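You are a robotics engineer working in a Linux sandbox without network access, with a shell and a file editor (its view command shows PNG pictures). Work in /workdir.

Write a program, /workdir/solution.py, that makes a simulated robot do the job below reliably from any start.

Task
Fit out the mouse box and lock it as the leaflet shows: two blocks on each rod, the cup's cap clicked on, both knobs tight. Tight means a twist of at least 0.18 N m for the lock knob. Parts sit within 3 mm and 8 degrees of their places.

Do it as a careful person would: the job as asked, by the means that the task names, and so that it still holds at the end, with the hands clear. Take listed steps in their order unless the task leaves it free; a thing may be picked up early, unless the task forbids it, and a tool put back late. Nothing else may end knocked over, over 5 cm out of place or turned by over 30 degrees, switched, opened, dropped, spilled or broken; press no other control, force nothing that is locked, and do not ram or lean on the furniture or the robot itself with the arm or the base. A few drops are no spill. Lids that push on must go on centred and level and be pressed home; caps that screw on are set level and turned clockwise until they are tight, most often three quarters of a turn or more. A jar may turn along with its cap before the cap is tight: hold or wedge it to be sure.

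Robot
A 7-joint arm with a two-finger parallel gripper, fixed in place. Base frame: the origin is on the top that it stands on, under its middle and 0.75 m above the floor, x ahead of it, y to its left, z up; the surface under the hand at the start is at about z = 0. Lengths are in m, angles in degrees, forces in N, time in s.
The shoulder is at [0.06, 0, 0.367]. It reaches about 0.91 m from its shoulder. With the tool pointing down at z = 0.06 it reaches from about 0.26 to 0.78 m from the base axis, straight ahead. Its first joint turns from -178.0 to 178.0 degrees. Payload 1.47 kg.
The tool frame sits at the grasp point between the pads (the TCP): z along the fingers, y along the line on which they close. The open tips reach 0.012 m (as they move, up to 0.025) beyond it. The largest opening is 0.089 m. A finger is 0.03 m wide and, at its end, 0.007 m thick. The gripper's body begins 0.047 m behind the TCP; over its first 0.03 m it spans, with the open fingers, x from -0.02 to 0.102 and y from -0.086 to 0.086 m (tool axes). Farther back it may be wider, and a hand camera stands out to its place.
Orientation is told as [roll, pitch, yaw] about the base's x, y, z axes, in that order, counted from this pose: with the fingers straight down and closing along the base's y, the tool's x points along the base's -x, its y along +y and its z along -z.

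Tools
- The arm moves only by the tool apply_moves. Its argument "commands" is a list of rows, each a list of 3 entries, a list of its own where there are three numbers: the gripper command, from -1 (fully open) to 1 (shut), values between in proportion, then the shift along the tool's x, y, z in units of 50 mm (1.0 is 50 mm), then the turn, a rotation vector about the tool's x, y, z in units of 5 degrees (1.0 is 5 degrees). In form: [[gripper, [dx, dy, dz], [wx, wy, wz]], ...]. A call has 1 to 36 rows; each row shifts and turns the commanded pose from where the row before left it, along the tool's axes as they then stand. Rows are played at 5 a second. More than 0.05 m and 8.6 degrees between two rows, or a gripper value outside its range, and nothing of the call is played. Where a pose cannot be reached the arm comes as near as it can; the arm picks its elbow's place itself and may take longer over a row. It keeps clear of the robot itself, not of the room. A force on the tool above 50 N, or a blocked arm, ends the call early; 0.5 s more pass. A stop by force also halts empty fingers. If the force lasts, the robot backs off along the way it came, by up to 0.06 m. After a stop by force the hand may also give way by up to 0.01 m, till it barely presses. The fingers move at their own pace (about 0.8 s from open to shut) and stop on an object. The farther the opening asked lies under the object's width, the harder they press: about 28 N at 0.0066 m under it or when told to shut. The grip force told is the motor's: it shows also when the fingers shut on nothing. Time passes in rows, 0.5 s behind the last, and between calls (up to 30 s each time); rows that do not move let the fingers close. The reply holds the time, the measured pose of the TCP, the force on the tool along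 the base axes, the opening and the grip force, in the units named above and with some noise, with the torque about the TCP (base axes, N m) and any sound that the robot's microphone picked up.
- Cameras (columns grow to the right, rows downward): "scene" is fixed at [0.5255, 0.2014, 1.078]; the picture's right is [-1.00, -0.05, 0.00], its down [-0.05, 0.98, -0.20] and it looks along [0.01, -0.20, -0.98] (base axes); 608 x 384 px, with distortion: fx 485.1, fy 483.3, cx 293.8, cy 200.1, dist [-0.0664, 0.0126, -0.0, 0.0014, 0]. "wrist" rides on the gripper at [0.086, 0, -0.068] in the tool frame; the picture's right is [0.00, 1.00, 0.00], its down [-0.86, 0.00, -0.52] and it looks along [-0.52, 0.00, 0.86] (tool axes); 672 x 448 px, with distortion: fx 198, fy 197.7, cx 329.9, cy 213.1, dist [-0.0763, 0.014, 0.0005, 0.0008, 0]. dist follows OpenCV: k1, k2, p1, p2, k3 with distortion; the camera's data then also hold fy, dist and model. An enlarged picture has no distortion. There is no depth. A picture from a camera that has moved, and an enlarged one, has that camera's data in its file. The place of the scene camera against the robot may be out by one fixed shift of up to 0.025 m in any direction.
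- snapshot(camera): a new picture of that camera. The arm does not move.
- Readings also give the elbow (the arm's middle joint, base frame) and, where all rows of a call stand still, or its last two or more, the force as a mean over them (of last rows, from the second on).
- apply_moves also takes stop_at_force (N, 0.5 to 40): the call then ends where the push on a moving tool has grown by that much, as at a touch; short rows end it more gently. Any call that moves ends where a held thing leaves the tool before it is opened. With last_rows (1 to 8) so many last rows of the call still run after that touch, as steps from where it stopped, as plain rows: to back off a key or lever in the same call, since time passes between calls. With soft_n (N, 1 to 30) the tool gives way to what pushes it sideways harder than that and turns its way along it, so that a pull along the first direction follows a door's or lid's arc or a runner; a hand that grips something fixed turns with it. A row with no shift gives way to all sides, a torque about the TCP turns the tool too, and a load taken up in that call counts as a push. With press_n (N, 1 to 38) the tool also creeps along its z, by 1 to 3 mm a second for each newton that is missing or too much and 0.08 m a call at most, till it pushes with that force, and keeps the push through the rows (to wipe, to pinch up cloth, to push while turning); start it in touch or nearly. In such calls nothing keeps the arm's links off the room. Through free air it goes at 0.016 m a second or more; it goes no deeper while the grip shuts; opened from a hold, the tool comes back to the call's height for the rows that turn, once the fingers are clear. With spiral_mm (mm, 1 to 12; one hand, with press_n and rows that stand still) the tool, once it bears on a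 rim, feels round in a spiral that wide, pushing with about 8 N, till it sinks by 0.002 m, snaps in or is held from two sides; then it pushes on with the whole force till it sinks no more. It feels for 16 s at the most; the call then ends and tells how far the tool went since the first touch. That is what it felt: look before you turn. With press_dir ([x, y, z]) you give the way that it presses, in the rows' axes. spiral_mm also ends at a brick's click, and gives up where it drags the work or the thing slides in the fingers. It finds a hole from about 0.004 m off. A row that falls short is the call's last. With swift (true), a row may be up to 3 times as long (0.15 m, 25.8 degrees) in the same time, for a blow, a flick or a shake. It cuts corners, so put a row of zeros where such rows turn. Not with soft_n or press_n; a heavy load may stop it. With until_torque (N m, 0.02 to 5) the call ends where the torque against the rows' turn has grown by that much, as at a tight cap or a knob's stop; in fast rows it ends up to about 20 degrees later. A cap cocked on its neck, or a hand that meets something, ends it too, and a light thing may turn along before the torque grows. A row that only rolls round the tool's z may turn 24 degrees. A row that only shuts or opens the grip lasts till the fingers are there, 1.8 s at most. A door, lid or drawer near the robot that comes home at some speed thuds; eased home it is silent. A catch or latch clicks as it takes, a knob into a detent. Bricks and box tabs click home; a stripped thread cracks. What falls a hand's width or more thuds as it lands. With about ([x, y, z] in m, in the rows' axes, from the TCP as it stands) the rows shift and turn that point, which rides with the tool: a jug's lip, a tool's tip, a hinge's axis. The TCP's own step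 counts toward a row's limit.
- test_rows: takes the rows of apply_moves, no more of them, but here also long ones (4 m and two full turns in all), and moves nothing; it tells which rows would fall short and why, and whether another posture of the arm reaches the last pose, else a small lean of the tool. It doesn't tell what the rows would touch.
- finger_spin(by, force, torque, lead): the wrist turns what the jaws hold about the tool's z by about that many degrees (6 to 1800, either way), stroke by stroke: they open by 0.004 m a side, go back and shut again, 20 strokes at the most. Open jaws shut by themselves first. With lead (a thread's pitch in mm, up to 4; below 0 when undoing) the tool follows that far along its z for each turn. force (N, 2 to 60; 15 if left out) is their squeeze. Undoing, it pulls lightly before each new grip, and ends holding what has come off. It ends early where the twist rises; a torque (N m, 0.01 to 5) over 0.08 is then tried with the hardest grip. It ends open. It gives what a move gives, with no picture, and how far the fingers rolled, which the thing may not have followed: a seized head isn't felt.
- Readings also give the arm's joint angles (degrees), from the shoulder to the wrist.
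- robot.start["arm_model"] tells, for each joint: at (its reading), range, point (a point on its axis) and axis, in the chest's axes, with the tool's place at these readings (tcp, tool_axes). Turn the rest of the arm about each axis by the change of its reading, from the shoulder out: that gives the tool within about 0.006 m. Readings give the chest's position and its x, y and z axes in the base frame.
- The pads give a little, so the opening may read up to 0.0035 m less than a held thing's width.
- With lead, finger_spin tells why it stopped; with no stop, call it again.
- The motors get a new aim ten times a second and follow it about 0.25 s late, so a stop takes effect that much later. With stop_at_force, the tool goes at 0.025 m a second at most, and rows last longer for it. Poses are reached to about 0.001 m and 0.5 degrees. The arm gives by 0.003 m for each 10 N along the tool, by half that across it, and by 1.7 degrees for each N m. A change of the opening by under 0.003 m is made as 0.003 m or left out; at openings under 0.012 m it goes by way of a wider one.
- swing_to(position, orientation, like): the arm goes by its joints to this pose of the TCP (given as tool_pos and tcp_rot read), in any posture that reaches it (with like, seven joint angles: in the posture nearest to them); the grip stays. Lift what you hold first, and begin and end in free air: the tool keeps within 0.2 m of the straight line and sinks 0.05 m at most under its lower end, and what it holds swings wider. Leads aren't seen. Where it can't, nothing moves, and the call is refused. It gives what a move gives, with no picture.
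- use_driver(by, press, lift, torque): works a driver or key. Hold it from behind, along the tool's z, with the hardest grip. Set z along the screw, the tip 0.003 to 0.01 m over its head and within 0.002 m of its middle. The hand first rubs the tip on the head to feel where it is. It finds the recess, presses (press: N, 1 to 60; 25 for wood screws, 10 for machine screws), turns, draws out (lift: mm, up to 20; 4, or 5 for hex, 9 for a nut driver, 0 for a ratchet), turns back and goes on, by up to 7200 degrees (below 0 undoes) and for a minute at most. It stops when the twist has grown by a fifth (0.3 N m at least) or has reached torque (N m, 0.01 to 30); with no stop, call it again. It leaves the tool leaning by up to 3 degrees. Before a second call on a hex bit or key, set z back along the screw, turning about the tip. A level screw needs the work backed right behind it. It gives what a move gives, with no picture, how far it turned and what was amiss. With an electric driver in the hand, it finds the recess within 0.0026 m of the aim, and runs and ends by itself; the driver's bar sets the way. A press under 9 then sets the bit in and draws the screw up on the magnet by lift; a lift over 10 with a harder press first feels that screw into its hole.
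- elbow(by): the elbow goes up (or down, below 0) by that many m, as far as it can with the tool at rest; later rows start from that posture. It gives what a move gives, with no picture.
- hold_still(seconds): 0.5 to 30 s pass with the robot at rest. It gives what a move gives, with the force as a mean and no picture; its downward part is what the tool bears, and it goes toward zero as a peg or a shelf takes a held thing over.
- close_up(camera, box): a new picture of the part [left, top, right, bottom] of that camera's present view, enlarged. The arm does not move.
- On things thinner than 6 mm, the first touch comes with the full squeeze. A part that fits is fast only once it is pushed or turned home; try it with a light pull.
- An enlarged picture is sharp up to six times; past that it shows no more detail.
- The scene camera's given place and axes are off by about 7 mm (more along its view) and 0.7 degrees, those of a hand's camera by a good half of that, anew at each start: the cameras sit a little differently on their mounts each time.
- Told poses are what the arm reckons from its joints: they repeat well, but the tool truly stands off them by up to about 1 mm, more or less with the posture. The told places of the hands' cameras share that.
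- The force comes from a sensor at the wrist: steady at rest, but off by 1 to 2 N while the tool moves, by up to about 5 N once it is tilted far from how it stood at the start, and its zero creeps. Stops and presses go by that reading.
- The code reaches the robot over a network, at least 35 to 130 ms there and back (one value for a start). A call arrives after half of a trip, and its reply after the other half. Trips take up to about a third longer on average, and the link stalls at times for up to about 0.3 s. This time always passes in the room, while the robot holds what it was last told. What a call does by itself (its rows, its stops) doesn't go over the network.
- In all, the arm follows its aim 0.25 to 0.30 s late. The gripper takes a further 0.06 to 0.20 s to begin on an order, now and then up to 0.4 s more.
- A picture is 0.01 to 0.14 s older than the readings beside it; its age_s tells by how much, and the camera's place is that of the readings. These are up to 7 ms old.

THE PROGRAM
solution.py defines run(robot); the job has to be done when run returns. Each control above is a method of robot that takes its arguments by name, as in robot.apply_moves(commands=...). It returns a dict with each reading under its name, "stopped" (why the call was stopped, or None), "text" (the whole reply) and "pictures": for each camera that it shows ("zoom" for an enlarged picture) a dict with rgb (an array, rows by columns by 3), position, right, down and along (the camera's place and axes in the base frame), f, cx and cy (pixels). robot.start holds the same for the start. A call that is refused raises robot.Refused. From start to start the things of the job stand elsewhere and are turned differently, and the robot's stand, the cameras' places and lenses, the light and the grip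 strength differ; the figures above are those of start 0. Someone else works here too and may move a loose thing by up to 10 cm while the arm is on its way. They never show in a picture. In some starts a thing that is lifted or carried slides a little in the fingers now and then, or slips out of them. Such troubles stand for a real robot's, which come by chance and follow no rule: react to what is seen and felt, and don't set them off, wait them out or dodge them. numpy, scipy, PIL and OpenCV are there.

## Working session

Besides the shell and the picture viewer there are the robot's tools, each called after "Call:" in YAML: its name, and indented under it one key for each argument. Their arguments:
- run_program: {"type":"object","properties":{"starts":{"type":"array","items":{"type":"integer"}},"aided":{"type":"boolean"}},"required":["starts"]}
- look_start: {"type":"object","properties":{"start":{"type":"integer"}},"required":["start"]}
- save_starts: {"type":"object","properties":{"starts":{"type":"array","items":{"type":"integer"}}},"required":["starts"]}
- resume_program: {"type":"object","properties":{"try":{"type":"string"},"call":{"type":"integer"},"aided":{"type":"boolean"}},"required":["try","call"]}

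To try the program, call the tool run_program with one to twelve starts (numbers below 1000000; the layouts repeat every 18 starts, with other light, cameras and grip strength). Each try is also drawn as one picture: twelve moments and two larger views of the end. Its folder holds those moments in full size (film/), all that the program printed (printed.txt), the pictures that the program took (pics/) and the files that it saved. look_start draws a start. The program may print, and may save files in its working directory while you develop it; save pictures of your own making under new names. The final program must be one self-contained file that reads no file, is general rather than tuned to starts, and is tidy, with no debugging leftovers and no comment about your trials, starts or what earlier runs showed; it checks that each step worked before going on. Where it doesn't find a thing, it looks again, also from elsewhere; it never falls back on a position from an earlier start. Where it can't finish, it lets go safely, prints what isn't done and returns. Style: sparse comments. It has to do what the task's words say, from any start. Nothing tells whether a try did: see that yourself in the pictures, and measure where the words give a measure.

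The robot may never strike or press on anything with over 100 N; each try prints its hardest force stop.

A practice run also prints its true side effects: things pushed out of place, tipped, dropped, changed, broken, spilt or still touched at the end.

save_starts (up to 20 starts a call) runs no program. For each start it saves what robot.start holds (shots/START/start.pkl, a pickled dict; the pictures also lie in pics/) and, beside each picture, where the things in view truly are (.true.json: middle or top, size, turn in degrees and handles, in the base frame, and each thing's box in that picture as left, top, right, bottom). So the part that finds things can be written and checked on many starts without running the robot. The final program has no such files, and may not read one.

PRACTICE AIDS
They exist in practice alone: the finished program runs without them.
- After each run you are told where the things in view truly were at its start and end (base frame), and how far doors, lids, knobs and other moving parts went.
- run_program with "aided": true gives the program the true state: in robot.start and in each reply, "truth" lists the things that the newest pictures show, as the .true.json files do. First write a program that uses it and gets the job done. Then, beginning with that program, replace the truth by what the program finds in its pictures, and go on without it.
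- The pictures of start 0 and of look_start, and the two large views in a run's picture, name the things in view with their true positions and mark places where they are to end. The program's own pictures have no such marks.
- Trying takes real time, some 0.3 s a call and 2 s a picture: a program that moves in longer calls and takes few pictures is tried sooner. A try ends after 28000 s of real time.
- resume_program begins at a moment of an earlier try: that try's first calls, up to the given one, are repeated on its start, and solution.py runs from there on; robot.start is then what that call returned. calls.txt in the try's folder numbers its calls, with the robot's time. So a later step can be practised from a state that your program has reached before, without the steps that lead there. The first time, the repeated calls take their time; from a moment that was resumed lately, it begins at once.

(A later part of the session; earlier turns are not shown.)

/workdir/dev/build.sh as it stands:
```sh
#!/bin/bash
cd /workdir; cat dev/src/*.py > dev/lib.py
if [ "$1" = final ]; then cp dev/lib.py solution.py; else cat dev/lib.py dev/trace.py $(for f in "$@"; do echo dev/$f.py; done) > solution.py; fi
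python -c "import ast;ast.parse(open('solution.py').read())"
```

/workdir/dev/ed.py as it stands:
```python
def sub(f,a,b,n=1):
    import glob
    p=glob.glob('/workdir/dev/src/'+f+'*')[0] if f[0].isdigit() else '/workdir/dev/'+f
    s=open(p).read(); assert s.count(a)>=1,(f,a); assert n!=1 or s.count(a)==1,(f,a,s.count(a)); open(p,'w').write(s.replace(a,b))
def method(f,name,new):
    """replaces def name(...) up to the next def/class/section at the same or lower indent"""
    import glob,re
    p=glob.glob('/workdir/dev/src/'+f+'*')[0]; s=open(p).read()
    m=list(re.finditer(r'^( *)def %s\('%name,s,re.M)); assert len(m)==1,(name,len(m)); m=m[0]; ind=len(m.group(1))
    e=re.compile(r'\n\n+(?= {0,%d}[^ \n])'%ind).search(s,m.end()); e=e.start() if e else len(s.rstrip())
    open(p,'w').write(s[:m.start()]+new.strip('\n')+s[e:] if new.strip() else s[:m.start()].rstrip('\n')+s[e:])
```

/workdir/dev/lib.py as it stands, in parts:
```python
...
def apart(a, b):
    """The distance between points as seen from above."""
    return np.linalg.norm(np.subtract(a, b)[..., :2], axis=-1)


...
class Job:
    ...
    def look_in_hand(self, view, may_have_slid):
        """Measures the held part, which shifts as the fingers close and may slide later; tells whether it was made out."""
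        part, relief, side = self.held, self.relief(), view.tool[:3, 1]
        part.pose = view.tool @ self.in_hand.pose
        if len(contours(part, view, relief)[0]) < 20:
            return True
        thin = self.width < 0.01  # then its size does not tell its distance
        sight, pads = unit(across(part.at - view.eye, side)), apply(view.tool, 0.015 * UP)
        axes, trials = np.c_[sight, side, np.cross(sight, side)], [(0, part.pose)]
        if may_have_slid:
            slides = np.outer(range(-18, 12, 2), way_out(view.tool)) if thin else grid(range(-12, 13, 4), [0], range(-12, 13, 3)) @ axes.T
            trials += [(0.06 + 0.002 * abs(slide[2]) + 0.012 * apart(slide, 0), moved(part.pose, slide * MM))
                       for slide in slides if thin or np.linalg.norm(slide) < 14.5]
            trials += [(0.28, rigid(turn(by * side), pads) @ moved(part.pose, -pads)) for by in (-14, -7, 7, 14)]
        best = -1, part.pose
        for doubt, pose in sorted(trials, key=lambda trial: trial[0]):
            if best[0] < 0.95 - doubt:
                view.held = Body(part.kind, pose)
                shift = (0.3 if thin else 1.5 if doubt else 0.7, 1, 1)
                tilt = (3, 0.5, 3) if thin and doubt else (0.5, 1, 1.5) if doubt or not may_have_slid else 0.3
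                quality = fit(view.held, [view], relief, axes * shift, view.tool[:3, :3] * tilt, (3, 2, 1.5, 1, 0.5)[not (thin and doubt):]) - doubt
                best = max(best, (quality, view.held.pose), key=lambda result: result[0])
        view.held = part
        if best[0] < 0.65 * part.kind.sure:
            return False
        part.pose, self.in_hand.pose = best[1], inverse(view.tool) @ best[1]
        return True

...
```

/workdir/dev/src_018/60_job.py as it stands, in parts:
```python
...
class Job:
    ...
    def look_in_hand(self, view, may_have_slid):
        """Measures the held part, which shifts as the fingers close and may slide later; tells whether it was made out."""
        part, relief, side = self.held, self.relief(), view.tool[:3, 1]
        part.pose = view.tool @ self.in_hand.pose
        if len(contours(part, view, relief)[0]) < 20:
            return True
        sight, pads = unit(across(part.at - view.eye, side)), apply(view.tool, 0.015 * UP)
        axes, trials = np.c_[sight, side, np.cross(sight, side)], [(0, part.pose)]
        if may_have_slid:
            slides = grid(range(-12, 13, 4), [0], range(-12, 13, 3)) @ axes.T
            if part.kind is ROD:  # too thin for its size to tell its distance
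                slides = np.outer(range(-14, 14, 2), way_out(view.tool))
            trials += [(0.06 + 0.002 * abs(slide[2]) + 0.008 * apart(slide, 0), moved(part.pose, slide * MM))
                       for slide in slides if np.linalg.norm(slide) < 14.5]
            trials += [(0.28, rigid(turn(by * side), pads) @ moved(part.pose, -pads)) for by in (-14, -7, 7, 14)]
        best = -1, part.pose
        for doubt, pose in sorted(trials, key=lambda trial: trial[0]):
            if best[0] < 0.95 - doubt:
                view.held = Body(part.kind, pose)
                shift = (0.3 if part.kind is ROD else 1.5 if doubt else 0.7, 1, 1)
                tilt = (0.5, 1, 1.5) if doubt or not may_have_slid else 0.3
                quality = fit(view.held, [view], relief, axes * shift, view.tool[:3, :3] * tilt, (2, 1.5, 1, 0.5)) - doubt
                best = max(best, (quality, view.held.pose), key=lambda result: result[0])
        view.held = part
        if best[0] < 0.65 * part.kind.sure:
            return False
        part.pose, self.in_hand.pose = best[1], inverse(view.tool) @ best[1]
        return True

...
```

```bash
cd /workdir; cat dev/src/30_vision.py
```

```text
# ---------------------------------------------------------------- pictures

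TINTS = {'teal': (-1, 1, 0), 'red': (1, -0.7, -0.3), 'yellow': (0.4, 0.6, -1), 'orange': (1, -0.3, -0.7), 'steel': (-1, 0, 1)}


class View:
    """A picture without distortion, with the camera's pose and the hand's."""

    def __init__(self, picture, base, mount=np.eye(4), tool=None, gap=FULL_GAP, held=None):
        self.rgb = np.asarray(picture['rgb'], np.float32)
        self.f, self.centre = picture['f'], np.array([picture['cx'], picture['cy']])
        axes = Rotation.from_matrix(np.c_[picture['right'], picture['down'], picture['along']]).as_matrix()
        self.told = base @ rigid(axes, picture['position'])
        self.mount, self.tool, self.gap, self.held = mount, tool, gap, held
        self.channels = {}

    @property
    def pose(self):
        return self.told @ self.mount

    @property
    def eye(self):
        return self.pose[:3, 3]

    def project(self, points):
        v = apply(inverse(self.pose), points)
        return v[..., :2] / np.maximum(v[..., 2:], MM) * self.f + self.centre

    def rays(self, pixels):
        pixels = np.asarray(pixels, float)
        return np.concatenate([(pixels - self.centre) / self.f, np.ones_like(pixels[..., :1])], -1) @ self.pose[:3, :3].T

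    def on_level(self, pixels, z):
        rays = self.rays(pixels)
        return self.eye + rays * (z - self.eye[2]) / np.minimum(rays[..., 2:], -0.05)

    def scale(self, point):
        """Pixels to the metre at a point."""
        return self.f / max(apply(inverse(self.pose), point)[2], 0.02)

    def behind_hand(self, points):
        to_tool, gap = inverse(self.tool), self.gap
        if self.held:
            to_tool, gap = moved(to_tool, -apply(to_tool, self.held.at) * EY), gap - 1.5 * MM
        return hand_hides(apply(to_tool, points), apply(to_tool, self.eye), gap)

    def sees(self, points, relief):
        pixels = self.project(points)
        inside = ((pixels > 4) & (pixels < np.array(self.rgb.shape[1::-1]) - 5)).all(-1)
        return inside & ~self.behind_hand(points) & ~relief.hides(points, self.eye)

    def cover(self, bodies):
        """The pixels that some bodies take up."""
        mask = np.zeros(self.rgb.shape[:2], np.float32)
        for body in bodies:
            border = cv2.convexHull(self.project(body.hull).clip(-1e4, 1e4).astype(np.int32))
            cv2.fillConvexPoly(mask, border, 1)
            cv2.polylines(mask, [border], True, 1, 2 + int(2 * MM * self.scale(body.at)))
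        return mask

    def clear(self):
        """The pixels that the hand leaves free."""
        height, width = self.rgb.shape[:2]
        pixels = grid(np.linspace(0, height, 56), np.linspace(0, width, 84))[:, ::-1]
        free = ~self.behind_hand(self.eye + self.rays(pixels)).reshape(56, 84)
        free = cv2.resize(cv2.erode(free.astype(np.float32), None), (width, height))
        return np.pad(free[2:-2, 2:-2], 2)

    def depths(self, relief):
        """How far along the camera's axis each pixel's ray gets before it meets the relief."""
        height, width = self.rgb.shape[:2]
        rays = self.rays(grid(np.arange(1.5, height, 4), np.arange(1.5, width, 4))[:, ::-1])
        depths = (np.arange(0.1, -0.004, -0.002) - self.eye[2]) / np.minimum(rays[:, 2:], -0.05)
        points = self.eye + rays[:, None] * depths[..., None]
        first = (relief.under(points) > points[..., 2]).argmax(1)
        return cv2.resize(np.float32(depths[np.arange(len(rays)), first]).reshape(-1, len(np.arange(1.5, width, 4))), (width, height))

    def cue(self, kind, point):
        """The pixels that a part near a point could take up: those of its colour, thin bright or bluish lines for a rod, else the pale ones."""
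        def brush(width):
            return cv2.getStructuringElement(cv2.MORPH_ELLIPSE, (int(width * self.scale(point)) | 1,) * 2)

        grey = self.channel('grey')
        if kind.colour:
            return self.masks[kind.colour]
        if kind is ROD:
            gleam, tinge = (cv2.morphologyEx(image, cv2.MORPH_TOPHAT, brush(0.009)) for image in (grey, self.channel('steel')))
            return cv2.dilate(np.float32((gleam > 0.2) | (tinge > 0.055)), brush(0.003))
        pale = (grey > np.percentile(grey, 75) - 0.4) * (1 - np.max(list(self.masks.values()), 0))
        return cv2.morphologyEx(np.float32(pale), cv2.MORPH_CLOSE, brush(0.032))

    def channel(self, name):
        if name not in self.channels:
            rgb = cv2.GaussianBlur(self.rgb, (0, 0), 0.9)
            if name in TINTS:
                self.channels[name] = rgb @ np.float32(TINTS[name]) / (rgb.mean(2) + 40)
            else:
                self.channels[name] = np.log(rgb.mean(2) + 10)
        return self.channels[name]

    def masks(self):
        logs = np.log(cv2.GaussianBlur(self.rgb, (0, 0), 1.0) + 10)
        rg, gb = logs[..., 0] - logs[..., 1], logs[..., 1] - logs[..., 2]
        masks = {'teal': (rg < -0.33) & (gb < 0.33) & (gb > -0.1), 'red': rg - gb > 0.5,
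                 'yellow': (gb > 0.55) & (rg < 0.3 * gb + 0.02) & (rg > -0.1), 'orange': (rg > 0.33) & (gb > 0.38) & (rg > 0.42 * gb)}
        return {colour: np.float32(mask) for colour, mask in masks.items()}

    def grain(self):
        """Edge directions as doubled angles, of nearly the same weight for weak and strong edges."""
        logs = np.log(cv2.GaussianBlur(self.rgb, (0, 0), 1.2) + 10)
        gx, gy = cv2.Sobel(logs, -1, 1, 0), cv2.Sobel(logs, -1, 0, 1)
        xx, yy, xy = (gx * gx).mean(2), (gy * gy).mean(2), (gx * gy).mean(2)
        return np.dstack([xx - yy, 2 * xy]) / (xx + yy + 6 * np.median(xx + yy) + 1e-4)[..., None]

    def blurred_grain(self, blur, point):
        return cv2.GaussianBlur(self.grain, (0, 0), float(np.clip(blur * self.scale(point), 0.5, 20)))


def sample(image, pixels):
    flat = np.asarray(pixels, np.float32).reshape(-1, 2)
    padded = np.vstack([flat, np.zeros((-len(flat) % 512, 2), np.float32)]).reshape(-1, 512, 2)
    values = cv2.remap(image, padded, None, cv2.INTER_LINEAR, borderMode=cv2.BORDER_REPLICATE)
    return values.reshape(-1, *image.shape[2:])[:len(flat)].reshape(*np.shape(pixels)[:-1], *image.shape[2:])


def agreement(grain, along):
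    """From 1 where the grain runs along a direction in the picture to -1 where it runs across."""
    x, y = along[..., 0], along[..., 1]
    return (grain[..., 0] * (y * y - x * x) - grain[..., 1] * 2 * x * y) / (x * x + y * y + 1e-4)


def borders(body, view):
    """The corners of the silhouette of each of a body's pieces, clockwise in the picture."""
    pieces = (apply(body.pose, piece) for piece in body.kind.pieces)
    return [piece[cv2.convexHull(view.project(piece).astype(np.float32), returnPoints=False).ravel()] for piece in pieces]


def inset(points, corners, view):
    """How many pixels inside a silhouette some points lie."""
    depths = []
    for border in map(view.project, corners):
        inward = unit(np.roll(border, -1, 0) - border)[:, ::-1] * [-1, 1]
        depths.append((view.project(points) @ inward.T - dot(border, inward)).min(1))
    return np.max(depths, 0)


def outline(corners, view, least, count=90):
    """Points and tangents along a silhouette; each straight edge gets as many as if it had the least length."""
    a, b = np.vstack(corners), np.vstack([np.roll(border, -1, 0) for border in corners])
    lengths = np.linalg.norm(np.cross(b - a, unit(a - view.eye)), axis=1) + 1e-9
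    lengths = np.where(lengths > 1.2 * MM, lengths.clip(least), lengths)
    ends = np.cumsum(lengths)
    along = (np.arange(count) + 0.5) * ends[-1] / count
    i = np.searchsorted(ends, along)
    points = b[i] - (b - a)[i] * ((ends[i] - along) / lengths[i])[:, None]
    outer = inset(points, corners, view) < 0.2
    return points[outer], unit(b - a)[i][outer]


def contours(body, view, relief):
    """The edges of a body that a view should show: points, tangents, and which lie on the silhouette."""
    marks, R = body.kind.marks, body.pose[:3, :3]
    points, tangents = apply(body.pose, marks[:, :3]), marks[:, 3:6] @ R.T
    facing = (marks[:, 6:] @ R.T * unit(view.eye - points)).sum(1) > 0.25
    points, tangents, rim = points[facing], tangents[facing], np.zeros(facing.sum(), bool)
    if body.kind.pieces:
        corners = borders(body, view)
        edge, along = outline(corners, view, 0.015 * (body.kind is BAFFLE))
        inner = inset(points, corners, view) > 0.7 * MM * view.scale(body.at)
        points, tangents = np.vstack([edge, points[inner]]), np.vstack([along, tangents[inner]])
        rim = np.arange(len(points)) < len(edge)
    seen = view.sees(points, relief)
    if body.kind is BLOCK and len(points):  # no edge shows against another block
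        centre, pixels = view.project(body.at), view.project(points)
        beside = pixels + unit(pixels - centre) * 2 * MM * view.scale(body.at)
        seen &= ~rim | (sample(view.masks['teal'], beside) < 0.5)
    if view.held not in (None, body) and len(points):
        seen &= sample(view.cover([view.held]), view.project(points)) < 0.5
    return points[seen], tangents[seen], rim[seen]


def trace(body, view, relief, reach):
    """Looks for each edge across its expected place.

    Returns the model points whose edge was found, the normals of the planes through the eye and
    those edges, and how many points were in sight.
    """
    points, tangents, rim = contours(body, view, relief)
    if not len(points):
        return points, points, 0
    pixels = view.project(points)
    along = unit(view.project(points + 1e-4 * tangents) - pixels)
    outward = along[:, ::-1] * [1, -1]
    radius = max(reach * view.scale(body.at), 2.0)
    step = max(0.5, radius / 30)
    offsets = np.arange(-round(radius / step) - 2, round(radius / step) + 3) * step
    lines = pixels[:, None, None] + offsets[:, None, None] * outward[:, None, None] + np.c_[[-3, -1, 1, 3]] * along[:, None, None]

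    def slope(channel):
        profile = sample(view.channel(channel), lines).mean(2)
        return (profile[:, :-2] - profile[:, 2:]) / (2 * step)

    strength = abs(slope('grey'))
    tinted = rim & bool(body.kind.colour) & (body.kind is not LID)
    if body.kind is KNOB:  # it may lie on the label, which has its colour
        tinted &= sample(view.masks['yellow'], pixels + outward * 3 * MM * view.scale(body.at)) < 0.5
    if tinted.any():
        strength[tinted] = slope(body.kind.colour)[tinted]
    if body.kind is ROD and body.tilt > 30 and body.at[2] < FLOOR:  # on the board it differs more in hue than in brightness
        strength = np.maximum(0.5 * strength, 2 * slope('steel'))
    floor = np.where(tinted, 0.03, 0.008)
    before, here, after = strength[:, :-2], strength[:, 1:-1], strength[:, 2:]
    aligned = agreement(sample(view.grain, lines[:, 2:-2]).mean(2), along[:, None]) > 0.2
    peaks = here * ((here >= before) & (here > after) & (here > floor[:, None]) & aligned)
    best = (peaks * np.exp(-0.7 * (offsets[2:-2] / radius) ** 2)).argmax(1)
    pick = np.arange(len(points)), best
    bend = np.minimum(before[pick] - 2 * here[pick] + after[pick], -1e-9)
    found = peaks[pick] > 0
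    edge = pixels + outward * (offsets[best + 2] + found * step * (before[pick] - after[pick]) / (2 * bend))[:, None]
    normals = unit(np.cross(view.rays(edge), view.rays(edge + along)))
    return points[found], normals[found], len(points)


def fit(body, views, relief, shift, tilt, reaches=(3, 1.5, 0.8, 0.5), mount=None):
    """Moves the body onto its edges and returns the share of them that match.

    shift (mm) and tilt (degrees) tell how far the pose may be out along and about the bench's axes,
    or about the columns of a matrix. With a mount, the camera's seat on the hand is corrected too.
    """
    spread = np.zeros((12, 12))
    for i, (size, factor) in enumerate([(shift, MM), (tilt, np.pi / 180)]):
        spread[3 * i:3 * i + 3, 3 * i:3 * i + 3] = factor * (size if np.ndim(size) == 2 else np.eye(3) * size)
    if mount is not None:
        spread[6:, 6:] = np.diag([5 * MM] * 3 + [0.012] * 3)
    total = np.zeros(12)
    for reach in np.multiply(reaches, MM):
        seen = [trace(body, view, relief, reach) for view in views]
        local = [apply(inverse(body.pose), points) for points, _, _ in seen]
        for _ in range(3):
            H, g = np.eye(12), -total
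            for view, own, (_, normals, count) in zip(views, local, seen):
                points, R = apply(body.pose, own), view.pose[:3, :3]
                miss = (normals * (points - view.eye)).sum(1)
                J = np.c_[normals, np.cross(points - body.at, normals),
                          -normals @ R, -np.cross(points - view.eye, normals) @ R] @ spread
                width = max(reach / 3, 0.7 / view.scale(body.at))
                weight = 1 / (1 + (miss / width) ** 2) / max(count, 40) / (0.06 * MM) ** 2
                H, g = H + J.T @ (J * weight[:, None]), g - J.T @ (weight * miss)
            step = np.linalg.solve(H, g)
            total, step = total + step, spread @ step
            body.pose = moved(body.pose, step[:3], turn(np.degrees(step[3:6])))
            if mount is not None:
                mount[:] = mount @ rigid(turn(np.degrees(step[9:])), step[6:9])
    return match(body, views, relief)


def match(body, views, relief):
    hits, count, tolerance = 0, 0, (0.4 if len(views) == 1 else 0.65) * MM
    for view in views:
        points, normals, in_sight = trace(body, view, relief, MM)
        hits += (abs((normals * (points - view.eye)).sum(1)) < max(tolerance, 1 / view.scale(body.at))).sum()
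        count += in_sight
    return hits / max(count, 40)


def likeness(body, views, relief, shifts, blur, most=150):
    """How well the pictures' edges run along the body's at each of many shifts."""
    total, count = np.zeros(len(shifts)), np.zeros(len(shifts))
    for view in views:
        points, tangents, _ = contours(body, view, relief)
        keep = np.linspace(0, len(points) - 1, min(most, len(points))).astype(int)
        points, tangents = points[keep], tangents[keep]
        if len(points):
            along = unit(view.project(points + 1e-4 * tangents) - view.project(points))
            total += agreement(sample(view.blurred_grain(blur, body.at), view.project(points + shifts[:, None])), along).sum(1)
            count += len(points)
    return total / np.maximum(count, 30)


def slide_to_edges(body, views, relief, reach, step, turns=(0,)):
    """Moves the body to the best of a grid of shifts (mm) and turns about the vertical."""
    shifts = grid(*[span(-r, r, step) for r in reach]) * MM
    best = -1, body.pose
    for by in turns:
        trial = Body(body.kind, moved(body.pose, R=turn(by * UP)))
        scores = likeness(trial, views, relief, shifts, 0.4 * step * MM)
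        if scores.max() > best[0]:
            best = scores.max(), moved(trial.pose, shifts[scores.argmax()])
    body.pose = best[1]
    return best[0]


def spot_box(view):
    """The rough pose of a dark box with two orange baffles beside it, or None."""
    orange = view.masks['orange']
    seeds = view.on_level(np.argwhere(orange)[:, ::-1], 0.04) if orange.any() else np.zeros((0, 3))
    seeds = np.unique(np.round(seeds[np.hypot(*seeds[:, :2].T) < 1.0, :2] / 0.008), axis=0) * 0.008
    seeds = seeds[::len(seeds) // 250 + 1]
    if not len(seeds):
        return None
    orange, grey = cv2.GaussianBlur(orange, (0, 0), 1.5), view.channel('grey')
    baffles = [grid(s * np.array([0.03, 0.046, 0.062, 0.078, 0.094]), [0.15], [0.03, 0.045]) for s in (1, -1)]
    inside = grid(span(-0.1, 0.1, 0.04), span(-0.06, 0.06, 0.04), [0.075])
    around = np.vstack([grid(span(-0.1, 0.1, 0.04), [-0.085, 0.085], [0.075]), grid([-0.122, 0.122], [-0.055, -0.03, 0.03, 0.055], [0.075])])
    best = 0.12, None
    for heading, side in itertools.product(range(0, 360, 3), (1, -1)):
        R = turn(heading * UP)
        centres = np.c_[seeds, np.zeros(len(seeds))] - R @ [side * 0.062, 0.15, 0]

        def mean(image, points):
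            return sample(image, view.project(centres[:, None] + points @ R.T)).mean(1)

        score = np.sqrt(mean(orange, baffles[0]) * mean(orange, baffles[1])) * (mean(grey, around) - mean(grey, inside))
        if score.max() > best[0]:
            best = score.max(), rigid(R, centres[score.argmax()])
    return best[1]


def home_in(box, views, bare, reach, turns):
    """Finds the box's edges from a rough pose; returns the share of them that match."""
    for scope, step, by in ((reach, 2.5, turns), ((3, 3, 4), 1, (-1, -0.5, 0, 0.5, 1))):
        slide_to_edges(box, views, bare.plus([box.cloud]), scope, step, by)
    return fit(box, views, bare.plus([box.cloud]), 3, (0.5, 0.5, 1), (1.2, 0.8, 0.5))


def calibrate(box, views, bare, mount):
    """Corrects the box's pose and the camera's mount from views all round the box."""
    sightings = []
    for view in views:
        seen = Body(BOX, box.pose)
        if home_in(seen, [view], bare, (20, 20, 20), range(-4, 5, 2)) > 0.4:
            sightings.append((view.told, inverse(view.pose) @ seen.pose))
    if len(sightings) < 3:
        return 0
    corners = grid([-0.1, 0.1], [-0.06, 0.06], [0.07])

    def poses(x):
        return rigid(turn(x[3:6]), x[:3] * MM), moved(box.pose, x[6:9] * MM, turn(x[9] * UP))

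    def misses(x):
        seat, place = poses(x)
        gaps = [apply(told @ seat @ seen, corners) - apply(place, corners) for told, seen in sightings]
        return np.r_[np.ravel(gaps) / (0.7 * MM), x[:3] / (4, 4, 8), x[3:6] / 0.6]

    mount[:], box.pose = poses(least_squares(misses, np.zeros(10), loss='soft_l1').x)
    return fit(box, views, bare.plus([box.cloud]), 3, (0.1, 0.1, 1), (1.2, 0.8, 0.5, 0.5), mount)
```

```bash
cd /workdir; cat dev/src/35_search.py; cat dev/trace.py dev/drop.py; cat dev/t_inhand.py dev/chk.py dev/l2.sh; ls; ls tries 2>/dev/null | tail -20
```

```text
# ---------------------------------------------------------------- searching for parts

def batches(count):
    return np.array_split(np.arange(count), count // 6000 + 1)


def shows_top(body, view, relief):
    """Whether the face that is turned to the camera has the cup's brown lure or the cap's ring of eight dots."""
    ring = apply(body.pose, circle(0, 0, np.sign(body.axis @ (view.eye - body.at)) * body.kind.size[2] / 2, 0.01)[:, :3])
    seen = np.flatnonzero(view.sees(ring, relief))
    if len(seen) < 16:
        return False
    grey, steel = (sample(view.channel(name), view.project(ring[seen])) for name in ('grey', 'steel'))
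    if body.kind is CUP:
        return (steel < -0.3).mean() > 0.3
    return abs(np.mean((grey - grey.mean()) * np.exp(16j * np.pi * seen / len(ring)))) > 0.035


def wrong_way_up(body, views, relief):
    facing = np.array([body.axis @ unit(view.eye - body.at) for view in views])
    tops = np.array([shows_top(body, view, relief) for view in views])
    return (tops & (facing < -0.3)).any() or facing.max() > 0.6 and not tops.any()


def unsteadiness(body, relief):
    """0 for a pose that can last; more for one that floats, would topple or is sunk in something."""
    cloud = body.cloud
    heights = relief.under(cloud)
    sunk = max(0, (np.minimum(heights, BOARD_TOP) - cloud[:, 2]).max())
    touching = cloud[relief.under(cloud, 3) > cloud[:, 2] + sunk - 0.003]
    if not len(touching):
        return 1
    overhang = -cv2.pointPolygonTest(cv2.convexHull(np.float32(touching[:, :2] / MM)), tuple(body.at[:2] / MM), True)
    excess = max(0, overhang - 1.5) + max(0, sunk / MM - 2)
    if body.kind is ROD:  # rims and ledges look like a rod but would not hold one
        foot = cloud[cloud[:, 2].argmin()]
        excess += max(0, (foot[2] - relief.under(foot + circle(0, 0, 0, 0.006, 8)[:, :3]).min()) / MM - 10)
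    return (0.12 if body.kind is ROD else 0.03) * excess + max(0, (heights > cloud[:, 2] + 0.002).mean() - 0.3)


class Search:
    """Scores many poses of one kind of part near a point against some views, leaving out what is known."""

    def __init__(self, kind, views, relief, known, centre, radius):
        self.kind, self.views, self.relief, self.centre, self.radius = kind, views, relief, centre, radius
        known = [body for body in known if body.kind is kind or not kind.colour and body.kind not in (LID, ROD_HOLDER)]
        self.free = [view.clear * (1 - view.cover(known)) for view in views]
        self.depths = [free * view.depths(relief) for view, free in zip(views, self.free)]
        self.masks = [free * cv2.GaussianBlur(view.cue(kind, centre), (0, 0), 1.5)
                      for view, free in zip(views, self.free) if kind is not ROD_HOLDER]
        self.random = np.random.default_rng(0)

    def votes(self, R, at, blur):
        """For each pose, how well its edges and its colour agree with what is in sight."""
        kind, sums = self.kind, np.zeros((2, 2, len(at)))
        sketch, weights = kind.sketch[:, :6].astype(np.float32), kind.sketch[:, 6] / (kind.sketch[:, 6] > 0).sum()
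        waist = sum(kind.pinches[0].patch[1:]) / 2
        for i, view in enumerate(self.views):
            grain = np.dstack([view.blurred_grain(blur, self.centre), self.depths[i]])
            colour = np.dstack([self.masks[i], self.depths[i]]) if self.masks else None
            for some in batches(len(at)):
                centres, frames = apply(inverse(view.pose), at[some]), view.pose[:3, :3].T @ R[some]
                if kind.round:
                    axes = frames[..., 2] * -np.sign(dot(frames[..., 2], centres))[:, None]
                    centres = centres + (frames[..., 2] - axes) * waist
                    near = unit(across(-centres, axes))
                    frames = np.stack([np.cross(near, axes), near, axes], -1)
                centres, frames = centres.astype(np.float32)[..., None], frames.astype(np.float32)

                def project(points):
                    v = frames @ points.T.astype(np.float32) + centres
                    depth = np.maximum(v[:, 2], 0.01)
                    return (v[:, :2] / depth[:, None] * view.f).transpose(0, 2, 1) + view.centre.astype(np.float32), depth

                pixels, depth = project(sketch[:, :3])
                values = sample(grain, pixels)
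                seen = values[..., 2] > depth - 0.004
                votes = agreement(values, project(sketch[:, :3] + MM * sketch[:, 3:])[0] - pixels) * seen
                sums[0][:, some] += np.where(weights > 0, votes, votes.clip(0)) @ weights, seen @ weights.clip(0)
                if self.masks:
                    pixels, depth = project(kind.core)
                    values = sample(colour, pixels)
                    seen = values[..., 1] > depth - 0.004
                    sums[1][:, some] += (values[..., 0] * seen).mean(1), seen.mean(1)
        return sums[:, 0] / np.maximum(sums[:, 1], 0.3 + 0.25 * len(self.views))

    def score(self, R, at, blur):
        return [1, 0.6] @ self.votes(R, at, blur)

    def merit(self, body):
        return self.score(body.pose[None, :3, :3], body.at[None], 0.6 * MM)[0]

    def quality(self, body, flat):
        """Fits a body to its edges; the share that match, less what speaks against it."""
        share = fit(body, self.views, self.relief, *(((2, 2, 0.1), (0.05, 0.05, 2)) if flat else (2, 4)), (2, 1, 0.6))
        edges, colour = self.votes(body.pose[None, :3, :3], body.at[None], 0.6 * MM)[:, 0]
        if self.masks and (self.kind is not ROD or body.tilt > 30):
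            share *= min(1, colour / 0.6)
        if self.kind is ROD:
            in_sight = np.mean([len(contours(body, view, self.relief)[0]) for view in self.views])
            share *= np.clip(edges / 0.3, 0, 1) * min(1, in_sight / 40)
        if self.kind in (CUP, CAP) and wrong_way_up(body, self.views, self.relief):
            share -= 0.15
        return share - 0.05 * (not flat) - unsteadiness(body, self.relief)

    def bench(self, spots):
        """The height of the board or the table, whichever a part at each spot rests on."""
        return BOARD_TOP * (self.relief.under(spots, 8) > 0)

    def flat(self, tilts=(0,)):
        """Poses that rest flat at some tilts; for a coloured part, only near its colour."""
        kind = self.kind
        spots = disc(*self.centre[:2], 0, self.radius, (2 if kind.round else 8 if kind is LID else 3) * MM)
        spots[:, 2] = np.maximum(self.relief.under(spots), self.bench(spots))
        spots = spots[(spots[:, 1] > BOARD[2] - 0.015) & (spots[:, 2] < 0.095)]
        coloured = np.full(len(spots), not self.masks)
        for view, mask in zip(self.views, self.masks):
            blobs = cv2.morphologyEx((mask > 0.5).astype(np.uint8), cv2.MORPH_OPEN, None)
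            distance = sample(cv2.distanceTransform(1 - blobs, cv2.DIST_L2, 3), view.project(spots + kind.size.min() / 2 * UP))
            coloured |= distance < {LID: 0.05, ROD: 0.002}.get(kind, 0.012) * view.scale(self.centre)
        poses = []
        for tilt in tilts:
            endwise = kind.round and tilt != 90
            headings = [0] if endwise else range(0, 180 if kind.round or kind.either_way_up else 360, 10 if kind.round else 6)
            at = spots[coloured | (kind is ROD and endwise)]
            for R in turn(np.outer(headings, UP)) @ turn(tilt * EX):
                poses.append((np.tile(R, (len(at), 1, 1)), at - (kind.hull @ R[2]).min() * UP))
        return map(np.concatenate, zip(*poses))

    def askew(self, seats, count=60000):
        """Poses of all sorts that lean on something or stick in a seat."""
        kind, random, poses = self.kind, self.random, []
        cloud = kind.cloud
        probes = np.vstack([cloud[random.integers(len(cloud), size=30)], kind.hull[::len(kind.hull) // 16 + 1]]) * 0.93
        for i, view in enumerate(self.views):
            pixels = grid(*map(np.arange, view.rgb.shape[:2]))[:, ::-1]
            weights = cv2.distanceTransform(np.uint8((self.masks or self.free)[i] > 0.5), cv2.DIST_L2, 3).ravel()
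            weights = weights.clip(0, 0.01 * view.scale(self.centre)) ** 2.0
            weights *= apart(view.on_level(pixels, self.centre[2]), self.centre) < self.radius + 0.01
            for _ in batches(count // len(self.views) * weights.any()) if weights.any() else ():
                through = pixels[random.choice(len(pixels), 6000, p=weights / weights.sum(dtype=float))]
                tilts = np.degrees(np.arccos(random.uniform(0.4 if kind is LID else -1, 1, 6000)))
                spins = np.where(random.random(6000) < 0.5, random.choice([0, 90, 180, 270], 6000), random.uniform(0, 360, 6000))
                R = Rotation.from_euler('zxz', np.c_[spins, tilts, random.uniform(0, 360, 6000)], degrees=True).as_matrix()
                middle, z = R @ kind.core.mean(0), random.uniform(0.01, 0.09, (6000, 1))
                for _ in range(2):
                    at = view.on_level(through, z) - middle
                    at[:, 2] += self.relief.shortfall(probes @ R.transpose(0, 2, 1) + at[:, None], 5 * (kind is LID))
                    z = (at + middle)[:, 2:].clip(0, 0.13)
                poses.append((R, at))
        for seat in seats:
            R = turn(random.normal(0, (12, 12, 3), (6000, 3)) * random.random((6000, 1)) * 2) @ seat.pose[:3, :3]
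            foot = seat.at + (random.uniform(0, seat.entry, (6000, 1)) - kind.size[2] / 2) * UP
            poses.append((R, foot + R[..., 2] * kind.size[2] / 2 + random.normal(0, 2 * MM, (6000, 3))))
        return map(np.concatenate, zip(*poses)) if poses else ((), ())

    def anyhow(self, seats=()):
        """The best matches, however the part may lie."""
        found = self.best(*self.flat(self.kind.rests), True, 4)
        for quality, body in self.best(*self.askew(seats), False, 5):
            found.append((quality, next((other for _, other in found if alike(body, other, 0.004, 5)), body)))
        for _, body in sorted(found, key=lambda lead: -lead[0])[:3 * (self.kind in LOOKALIKES)]:
            other = Body(self.kind, body.pose @ LOOKALIKES[self.kind])
            found.append((self.quality(other, abs((body.tilt + 1) % 90 - 1) < 0.5), other))
        return sorted(found, key=lambda lead: -lead[0])

    def best(self, R, at, flat, count):
        """Refines the likeliest poses that lie apart; returns their qualities and bodies, the best first."""
        if not len(at):
            return []
        kind, found = self.kind, []
        coarse, lever = (1.2 if kind.round else 6 if kind is LID else 3) * MM, kind.size.max() / 2
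        order = np.argsort(-self.score(R, at, coarse))[:3000]
        cells = np.round(np.c_[at[order] / (5 * coarse), R[order, :, 2] * 3])
        order = order[np.sort(np.unique(cells, axis=0, return_index=True)[1])[:30 if flat else 120]]
        R, at, each = R[order], at[order], np.arange(len(order))
        for size in coarse * np.array([2, 2, 1.5, 1.5, 1, 1, 0.6, 0.4]):
            noise = self.random.normal(0, size, (2, len(at), 40, 3)) * np.linspace(0, 1, 40)[:, None]
            turns = turn(np.degrees(noise[0] / lever).reshape(-1, 3) * (UP if flat else 1.5)).reshape(-1, 40, 3, 3) @ R[:, None]
            places = at[:, None] + noise[1] * [1, 1, not flat]
            places[..., 2] += flat * (self.bench(places) - self.bench(at)[:, None])
            scores = self.score(turns.reshape(-1, 3, 3), places.reshape(-1, 3), size / 2).reshape(-1, 40)
            R, at, scores = (values[each, scores.argmax(1)] for values in (turns, places, scores))
        while len(found) < count and scores.max() > (0.3 if kind.colour else 0.06):
            body = Body(kind, rigid(R[scores.argmax()], at[scores.argmax()]))
            scores[(np.linalg.norm(at - body.at, axis=1) < 0.012) & (R[..., 2] @ body.pose[:3, 2] > 0.95)] = -1
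            if kind is LID:  # its long edges match even where it is far out along them
                shifts = np.outer(np.arange(-0.06, 0.06, 0.002), body.pose[:3, 0])
                body.pose = moved(body.pose, shifts[likeness(body, self.views, self.relief, shifts, 2 * MM).argmax()])
            found.append((self.quality(body, flat), body))
        return sorted(found, key=lambda lead: -lead[0])


# ======== development tracer (not part of the final program)
import resource, pickle, time, traceback, builtins
np.set_printoptions(precision=1, suppress=True, linewidth=200)
_NAMES = {'baffle': 'baffle', 'rod': 'bait rod', 'block': 'bait block', 'cup': 'lure cup', 'cap': 'vented cap', 'knob': 'lock knob', 'lid': 'box lid'}
class _T: n = 0; truth = None; job = None; views = []; f = None; depth = 0; t0 = 0; notes = []; drop = None; carries = 0; cap = 900
def _log(*a):
    builtins.print('%3d %4.0f' % (_T.n, time.process_time()), ' ' * _T.depth, *a, file=_T.f, flush=True)
def print(*a):
    _log('PRINT', *a); builtins.print('[%d]' % _T.n, *a)
class _Proxy:
    def __init__(s, r): s._r = r; s.start = r.start; s.Refused = r.Refused
    def __getattr__(s, n):
        fn = getattr(s._r, n)
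        def call(**k):
            if _T.n > _T.cap: raise RuntimeError('call cap')
            r = _inject(fn, n, k) if n == 'apply_moves' and _T.drop else fn(**k); _T.n += 1
            if n == 'close_up' and r.get('truth') is not None: t = r['truth']; _T.truth = t['things'] if isinstance(t, dict) else t
            if n == 'test_rows':
                if 'would fall short' in r: _log('test_rows', r['text'][:200].replace('\n', ' '))
            elif n != 'close_up':
                ex = [x for x in r['text'].split('\n') if x.split(':')[0] not in ('clock', 'tool_pos', 'tcp_rot', 'contact_force', 'torque', 'finger_gap', 'finger_force', 'joint angles', 'elbow', 'chest position', 'chest axes', "joints allow a turn about the tool's z of")]
                p = apply(_T.job.arm.base, r['tool_pos']) * 1e3
                _log('.', n[:5], len(k.get('commands', [])), {a: b for a, b in k.items() if a not in ('commands', 'press_dir')} or '', p, 'F', r['contact_force'], 'gap %.1f' % (r['finger_gap'] * 1e3), 'J', np.round(r['joint angles']).astype(int).tolist(), 'el %.2f' % r['elbow'][2], ex or '')
            return r
        return call
def _inject(fn, n, k): return fn(**k)
def _err(b):
    if not _T.truth or b.kind.name not in _NAMES: return ''
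    B = _T.job.arm.base; c = [(apply(B, t['centre']) - (0.010 * UP if b.kind is LID else 0), t) for t in _T.truth if t['name'] == _NAMES[b.kind.name]]
    if not c: return 'truth none'
    p, t = min(c, key=lambda c: np.linalg.norm(c[0] - b.at)); return 'err %s tilt %s' % ((b.at - p) * 1e3, t.get('tilt'))
def _b(b): return '%s %s tilt %.1f %s' % (b.kind.name, b.at * 1e3, b.tilt, _err(b))
def _wrap(cls, name, before=None, after=None):
    fn = getattr(cls, name)
    def w(s, *a, **k):
        if before: _log(name, before(s, *a, **k)); _T.depth += 1
        try: r = fn(s, *a, **k)
        finally: _T.depth -= bool(before)
        if after: _log(name, '->', after(s, r, *a, **k))
        return r
    setattr(cls, name, w)
def _look(s, v, *a, **k):
    j = _T.job
    _T.views.append(dict(n=_T.n, base=s.base.copy(), mount=s.mount.copy(), tool=v.tool, gap=v.gap, truth=_T.truth, box=j.box.pose, caller=[f.name for f in traceback.extract_stack()[-9:] if f.name not in ('w', '_look', '<lambda>')],
                         parts=[(b.kind.name, b.pose.copy(), b is j.held) for b in j.parts + j.fixtures], in_hand=j.in_hand.pose.copy() if j.in_hand else None))
    pickle.dump(_T.views, open('views.pkl', 'wb')); return 'pic %d f %.0f' % (_T.n, v.f)
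_wrap(Arm, 'look', None, _look)
_wrap(Job, 'survey_box', lambda s, r: r[:3, 3], lambda s, r, *a: '%s base %s yaw %.2f tilt %s mount %s %s' % (r, inverse(s.arm.base)[:3, 3] * 1e3, -turn_vector(s.arm.base[:3, :3])[2], turn_vector(s.box.pose[:3, :3]) * 10, s.arm.mount[:3, 3] * 1e3, turn_vector(s.arm.mount[:3, :3])))
_wrap(Job, 'track_box', None, lambda s, r, v: '%s %.2f q %.2f' % (s.box.at * 1e3, turn_vector(s.box.pose[:3, :3])[2], match(s.box, [v], s.relief())))
_wrap(Search, 'best', None, lambda s, r, R, at, up, c: '%s %s n=%d ' % (s.kind.name, 'standing' if up else 'fallen', len(at)) + '; '.join('%.2f %s t%.0f' % (q, (b.at * 1e3).round(), b.tilt) for q, b in r[:6]))
_wrap(Job, 'press', None, lambda s, r, b, seat, f: '%s proud %.1f' % (r, (b.at[2] - seat.at[2]) * 1e3))
_wrap(Job, 'verify', None, lambda s, r, b: r)
_wrap(Job, 'note', None, lambda s, r, b: _b(b))
_wrap(Job, 'refit', None, lambda s, r, b, *a: '%.2f %s' % (r, _b(b)))
_wrap(Job, 'look_in_hand', None, lambda s, r, v, j: '%s %.2f hand %s axis %s %s' % (r, match(s.held, [v], s.relief()), s.in_hand.at * 1e3, s.in_hand.pose[:3, 2] * 57.3, _b(s.held)))
_wrap(Job, 'reachable', None, lambda s, p, *a: 'cost %.1f to %s w %.0f in hand %s lean %.0f open %.0f/%.0f' % (p.cost, p.seat.at * 1e3, p.grip.width * 1e3, inverse(p.grip.hand)[:3, 3] * 1e3, angle(p.pick.tool[:3, 2], -UP), p.pick.opening * 1e3, p.goal.stand(p.grip).opening * 1e3))
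_wrap(Job, 'mouth', None, lambda s, r, *a: r * 1e3)
_wrap(Job, 'set_down', lambda s, seat, g, o, sp: g[:3, 3] * 1e3, lambda s, r, seat, g, o, sp: '%s off %s' % (r, (s.arm.tool[:3, 3] - g[:3, 3]) * 1e3))
_wrap(Job, 'drag', lambda s, b: _b(b), lambda s, r, b: b.at * 1e3)
for _n in ('fetch', 'confirm', 'click_on', 'tighten'): _wrap(Job, _n, lambda s, b, *a: _b(b))
_wrap(Job, 'deliver', lambda s, p: p.part.kind.name)
_wrap(Job, 'hunt', lambda s, l: (l.kind.name, l.near * 1e3), lambda s, r, l: _b(s.parts[-1]))
_wrap(Job, 'inspect', lambda s, k, p, r, top: (k.kind.name, p * 1e3, r), lambda s, r, *a: r and _b(r))
for _n in ('survey', 'check_inside', 'put_down'): _wrap(Job, _n, lambda s: '')
_init = Job.__init__
def _new(s, robot): _T.job = s; _init(s, robot)
Job.__init__ = _new
_run = run
def run(robot):
    _T.f = open('log.txt', 'w')
    try: _run(_Proxy(robot))
    except Exception: _log(traceback.format_exc()); builtins.print(traceback.format_exc()[-700:])
    builtins.print('calls', _T.n, 'pics', len(_T.views), 'cpu %.0f' % time.process_time(), 'rss', resource.getrusage(resource.RUSAGE_SELF).ru_maxrss // 1024)


# ======== drop injector (development only)
_DROP = dict(baffle=0.5, rod=0.7, block=0.3, cup=0.6, cap=0.6, lid=0.3, knob=0.5)
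_T.cap = 1700; _T.rng = None; _T.done = set(); _T.skip = set()
def _key(seat): return seat.kind.name, int(round(seat.at[0] / 0.06)), int(round(seat.at[2] / 0.016 - 0.2)) * (seat.kind is BLOCK)
def _inject(fn, n, k):
    if 'go' not in [f.name for f in traceback.extract_stack()[-6:]] or not _T.job.held: return fn(**k)
    rows = k['commands']; f = _T.drop; _T.drop = None
    i = int(f * len(rows)); o = float(np.clip(1 - 2 * (_T.job.width + 0.016) / FULL_GAP, -1, 1)); z = [[0, 0, 0], [0, 0, 0]]
    rows = rows[:i] + [[o, *r[1:]] for r in (rows[i:] + [[0, *z]] * 3)[:3]] + [[1.0, *z]] * 4
    _log('INJECT', _T.job.held.kind.name, '%.2f' % f); builtins.print('[%d] INJECT %s %.2f' % (_T.n, _T.job.held.kind.name, f))
    if len(rows) > 36: fn(commands=rows[:-8]); _T.n += 1; rows = rows[-8:]
    r = fn(commands=rows); r['stopped'] = 'left the tool'; return r
_deliver = Job.deliver
def _dl(s, plan):
    if _T.rng is None: _T.rng = np.random.default_rng(int(s.robot.start['pictures']['wrist']['rgb'].astype(np.int64).sum()))
    key = _key(plan.seat)
    if s.on_box(plan.seat) and key not in _T.done:
        _T.done.add(key)
        if _T.rng.random() < _DROP.get(plan.part.kind.name, 0): _T.drop = float(max(_T.rng.uniform(0.05, 1), _T.rng.uniform(-0.5, 1)))
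    return _deliver(s, plan)
Job.deliver = _dl
_open = Job.open_seats
Job.open_seats = lambda s: [seat for seat in _open(s) if _key(seat) not in _T.skip]
def _work(self):
    self.find_box(); self.survey()
    last, steps = None, 0
    while (seats := self.open_seats()):
        steps = steps + 1 if last == _key(seats[0]) else 1; last = _key(seats[0]); ok = steps < 12
        if ok:
            try: self.step(seats[0])
            except Trouble as trouble: ok = self.recover(trouble)
        if not ok:
            print('GIVEN UP', last); _T.skip.add(last)
            if last[0] in ('rod', 'block'): _T.skip |= {_key(s) for s in self.seats() if s.kind is BLOCK and _key(s)[1] == last[1]}
            if last[0] == 'cup': _T.skip.add(('cap', 0, 0))
            if last[0] == 'lid' or self.held: return
            self.checked = True
Job.work = _work
import sys,os; sys.path.insert(0,'/workdir/dev')
from t_slides import *; from jb import *
from multiprocessing import Pool
def one(c):
    d,n,slid,dh,ttl,h=c; r,j=job_at(d,n); m=r.V[n]; b=r.held(n); j.held=b; j.parts.append(b); j.in_hand=Body(b.kind,m['in_hand'].copy()); v=r.view(n); v.held=b; t0=time.time()
    ok=j.look_in_hand(v,True); e=(j.in_hand.at-h)*1e3
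    return slid,d[-11:],n,b.kind.name,ok,e,b.tilt,ttl,match(b,[v],j.relief()),dh*1e3,time.time()-t0
if __name__=='__main__':
    cv2.setNumThreads(1); cs=[]
    for d,k,(v0,h0,t0),(v,h,t) in pairs():
        if d.split('/')[-1][:3]<'013' or (len(sys.argv)>1 and k.name not in sys.argv): continue
        ex=Body(k,v['tool']@v['in_hand']).tilt; tl=min(t['tilt'],180-t['tilt']) if k.either_way_up else t['tilt']
        if abs(tl-ex)>30: continue
        slid=np.linalg.norm(h-h0)>.0028
        if slid or d.split('/')[-1][:3]>='019' or k is BAFFLE: cs.append((d,v['n'],slid,h-h0,tl,h))
    with Pool(2) as P: res=P.map(one,cs,4)
    for s,d,n,k,ok,e,tl,ttl,q,dh,t in res:
        if s or not ok or np.linalg.norm(e)>2.6 or abs(tl-ttl)>2.5: print('SLID' if s else '    ',d,n,k,ok,'slide',dh.round(),'err',e.round(1),'tilt %.1f/%d q %.2f %.1fs'%(tl,ttl,q,t))
    print(len(res),'rms',np.sqrt(np.mean([x[5]**2 for x in res if not x[0]],0)))
import sys; sys.path.insert(0,'/workdir/dev')
from rv import *
for d in sorted(glob.glob('/workdir/runs/%s*'%sys.argv[1])):
    V=pickle.load(open(d+'/views.pkl','rb')); out=[]
    vs=[v for v in V if 'check_inside' in v['caller']]
    if not vs: print(d[-7:],'no check'); continue
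    v=vs[-1]; T=v['truth']; box=[t for t in T if t['name']=='mouse box'][0]; B=inverse(rigid(turn((box['yaw']+180)*UP),[*box['centre'][:2],0]))
    for s in leaflet()[:10]:
        c=[(apply(B,t['centre'])-s.at,t) for t in T if NAMES.get(t['name']) is s.kind]
        if not c: out.append(s.kind.name+' unseen'); continue
        e,t=min(c,key=lambda c:np.linalg.norm(c[0])); tl=min(t['tilt'],180-t['tilt']) if s.kind.either_way_up else t['tilt']
        out.append('%.0f/%.0f/%d'%(apart(e,0)*1e3,e[2]*1e3,tl) if np.linalg.norm(e)<.008 else s.kind.name+'?')
    L=open(d+'/log.txt').read(); print(d[-7:],' '.join(out),'snap' if 'snap' in L else 'NOSNAP',L.count('rose to the torque'),'crack' if 'crack' in L else '')
#!/bin/bash
W=${W:-175} /workdir/dev/lg.sh "$@" | grep -v "best ->\|inspect \|note ->\|mouth ->\|track_box" | sed 's/ J \[[^]]*\] el 0.[0-9]*//; s/^\( *[0-9]*\) *[0-9]* /\1 /'
dev
pics
runs
shots
solution.py
start0
```

```bash
cd /workdir; export OMP_NUM_THREADS=1 OPENBLAS_NUM_THREADS=1; grep -n "drag\|could not be gripped" -A8 runs/019_start39/log.txt | cut -c1-260 | head -50; python - <<'E'
import sys; sys.path.insert(0,'dev')
from ed import *
sub('60',"0.012 * apart(slide, 0)","0.008 * apart(slide, 0)")
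E
dev/build.sh; python dev/t_inhand.py
```

```text
599:393   89   drag rod [-111.1  -33.6   31.2] tilt 90.0 err [43.7 29.4  2.9] tilt 0
600-395   92    . apply 7  [-129.9  -42.7  114.3] F [0.2, -0.3, -0.4] gap 0.0 J [16, 19, 3, 132, 26, 41, -47] el 0.63 
601-396   92    . apply 3  [-130.5  -41.7   66.4] F [0.5, -0.2, -0.2] gap 0.0 J [15, 27, 5, 131, 29, 35, -51] el 0.60 
602-397   92    . apply 1  [-129.8  -42.2   67. ] F [0.2, -0.1, -0.2] gap 0.0 J [15, 27, 4, 131, 28, 35, -50] el 0.61 
603-398   92    . apply 1  [-129.4  -41.5   66.7] F [-0.1, -0.3, -0.4] gap 0.0 J [15, 27, 5, 131, 28, 35, -51] el 0.61 
604-399   92    . apply 12 {'stop_at_force': 3} [-129.7  -41.4   50.9] F [0.3, -0.3, 0.3] gap 0.0 J [15, 29, 5, 130, 29, 33, -52] el 0.60 ["stopped in row 10: the force on the tool changed by as much as was asked; the commanded pose now lies on the row's line,
605-400   92    . apply 20 {'stop_at_force': 12, 'press_n': 4} [-185.2  -20.9   32.9] F [0.3, -0.2, -0.1] gap 0.0 J [11, 27, 9, 141, 34, 25, -59] el 0.60 
606-401   92    . apply 4  [-186.3  -21.2  103.2] F [0.2, -0.1, -0.2] gap 0.0 J [13, 13, 6, 144, 29, 36, -52] el 0.64 
607:401   92   drag -> [-167.5  -13.1   31.2]
608:401   92  PRINT the rod could not be gripped where it lay
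609-401   92  hunt ('rod', array([-167.5,  -13.1,   31.2]))
610-403   92   . apply 5  [-223.2  -45.9  219.2] F [0.3, 0.9, -0.7] gap 88.8 J [11, -22, 3, 160, 26, 37, -82] el 0.66 
611-404   92   look -> pic 404 f 367
612-404   92   best -> rod standing n=28521 0.50 [-235.  -76.   29.] t0; 0.17 [-180.  -72.   29.] t0; -4.63 [-88.  66.  84.] t90; -4.76 [-112.   44.   84.] t90
613-404   93   best -> rod fallen n=66000 0.55 [-236.  -71.   38.] t16; 0.40 [-236.  -70.   39.] t17; 0.38 [-185.  -70.   40.] t12; 0.37 [-185.  -70.   40.] t10; -4.71 [-96.  68.  82.] t28
614-404   93   inspect ('rod', array([-236. ,  -70.7,   29.9]), 0.045)
615-406   93    . apply 17  [-235.3  -53.2  148.7] F [0.0, -0.1, -0.4] gap 88.8 J [-7, -5, 23, 155, 16, 34, 47] el 0.66 
616-407   93    look -> pic 407 f 531
SLID /013_start6 55 baffle True slide [-1.  0. 13.] err [ 0.  -1.  -2.6] tilt 3.5/3 q 0.91 0.2s
     /013_start6 192 baffle True slide [ 0. -0.  2.] err [ 3.2  0.2 -2.6] tilt 6.9/6 q 0.80 0.2s
     /013_start6 229 baffle True slide [-1. -0.  1.] err [ 2.5 -0.3 -2.3] tilt 1.0/5 q 0.00 0.0s
     /014_start1 68 baffle True slide [-1. -1.  1.] err [-0.2 -0.8  4.1] tilt 0.4/1 q 0.78 0.2s
SLID 015_start18 315 knob True slide [ 1. -1. -7.] err [-3.2  0.3  0.2] tilt 1.0/1 q 0.84 0.3s
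SLID 015_start19 369 knob True slide [ 1.  1. -2.] err [-5.8 -0.7  5.7] tilt 0.2/1 q 0.56 0.3s
     015_start23 87 baffle True slide [ 0. -0. -0.] err [-2.4 -1.   1. ] tilt 0.4/1 q 0.88 0.1s
SLID 015_start26 109 rod True slide [-0. -0.  5.] err [ 0.9 -0.6 -2.2] tilt 0.0/0 q 0.76 0.2s
SLID 016_start24 262 cap True slide [-1.  0. -9.] err [-0.7 -0.5 -0.1] tilt 0.6/0 q 0.86 0.2s
SLID 016_start24 297 lid True slide [-1.  0.  3.] err [1.2 0.4 0.5] tilt 0.5/1 q 0.87 0.2s
SLID 016_start26 63 baffle True slide [ 0. -1. 16.] err [-1.  -0.3  2.4] tilt 3.0/2 q 0.85 0.2s
     016_start27 153 baffle True slide [0. 0. 1.] err [-0.9  0.4  5.2] tilt 1.5/1 q 0.96 0.1s
SLID 017_start18 399 block True slide [-0. -1. -3.] err [ 0.8  0.9 -1. ] tilt 0.2/0 q 0.95 0.1s
     017_start21 66 baffle True slide [ 0. -1.  0.] err [-0.2 -0.9 -2.5] tilt 0.7/0 q 0.87 0.2s
SLID 017_start24 631 lid True slide [-2.  1.  3.] err [ 0.9 -0.3  1.2] tilt 0.4/1 q 0.89 0.2s
     018_start19 160 baffle True slide [ 0. -0.  0.] err [-2.1  0.6  3. ] tilt 88.3/86 q 0.71 0.2s
SLID 018_start19 780 lid True slide [-5.  0. -0.] err [ 0.9 -0.2  0.8] tilt 0.3/0 q 0.98 0.1s
     018_start21 69 baffle True slide [-0.  1.  0.] err [-0.9 -2.2 -1.8] tilt 0.8/0 q 0.91 0.2s
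     018_start21 90 baffle True slide [-0.  1.  1.] err [-1.  -2.2 -1.7] tilt 1.3/1 q 0.93 0.1s
     019_start32 441 knob True slide [1. 1. 0.] err [-0.4 -0.8  0.4] tilt 0.1/5 q 0.53 0.3s
     019_start34 183 block True slide [-0.  1.  0.] err [ 2.3 -0.4 -1.8] tilt 0.6/1 q 0.92 0.3s
SLID 019_start35 99 baffle True slide [ 0. -1.  5.] err [-0.6  0.9 -0.2] tilt 0.5/1 q 0.87 0.2s
SLID 019_start39 69 baffle True slide [-1. -1. 12.] err [-0.6 -0.3 -2.1] tilt 4.7/4 q 0.95 0.2s
SLID 019_start39 296 baffle True slide [ 1. -1.  8.] err [-0.7  2.1 -1.5] tilt 0.5/2 q 0.74 0.2s
     019_start41 264 cap True slide [0. 0. 1.] err [-0.1  0.3 -2.8] tilt 0.5/0 q 0.96 0.1s
229 rms [1.   0.76 1.13]
```

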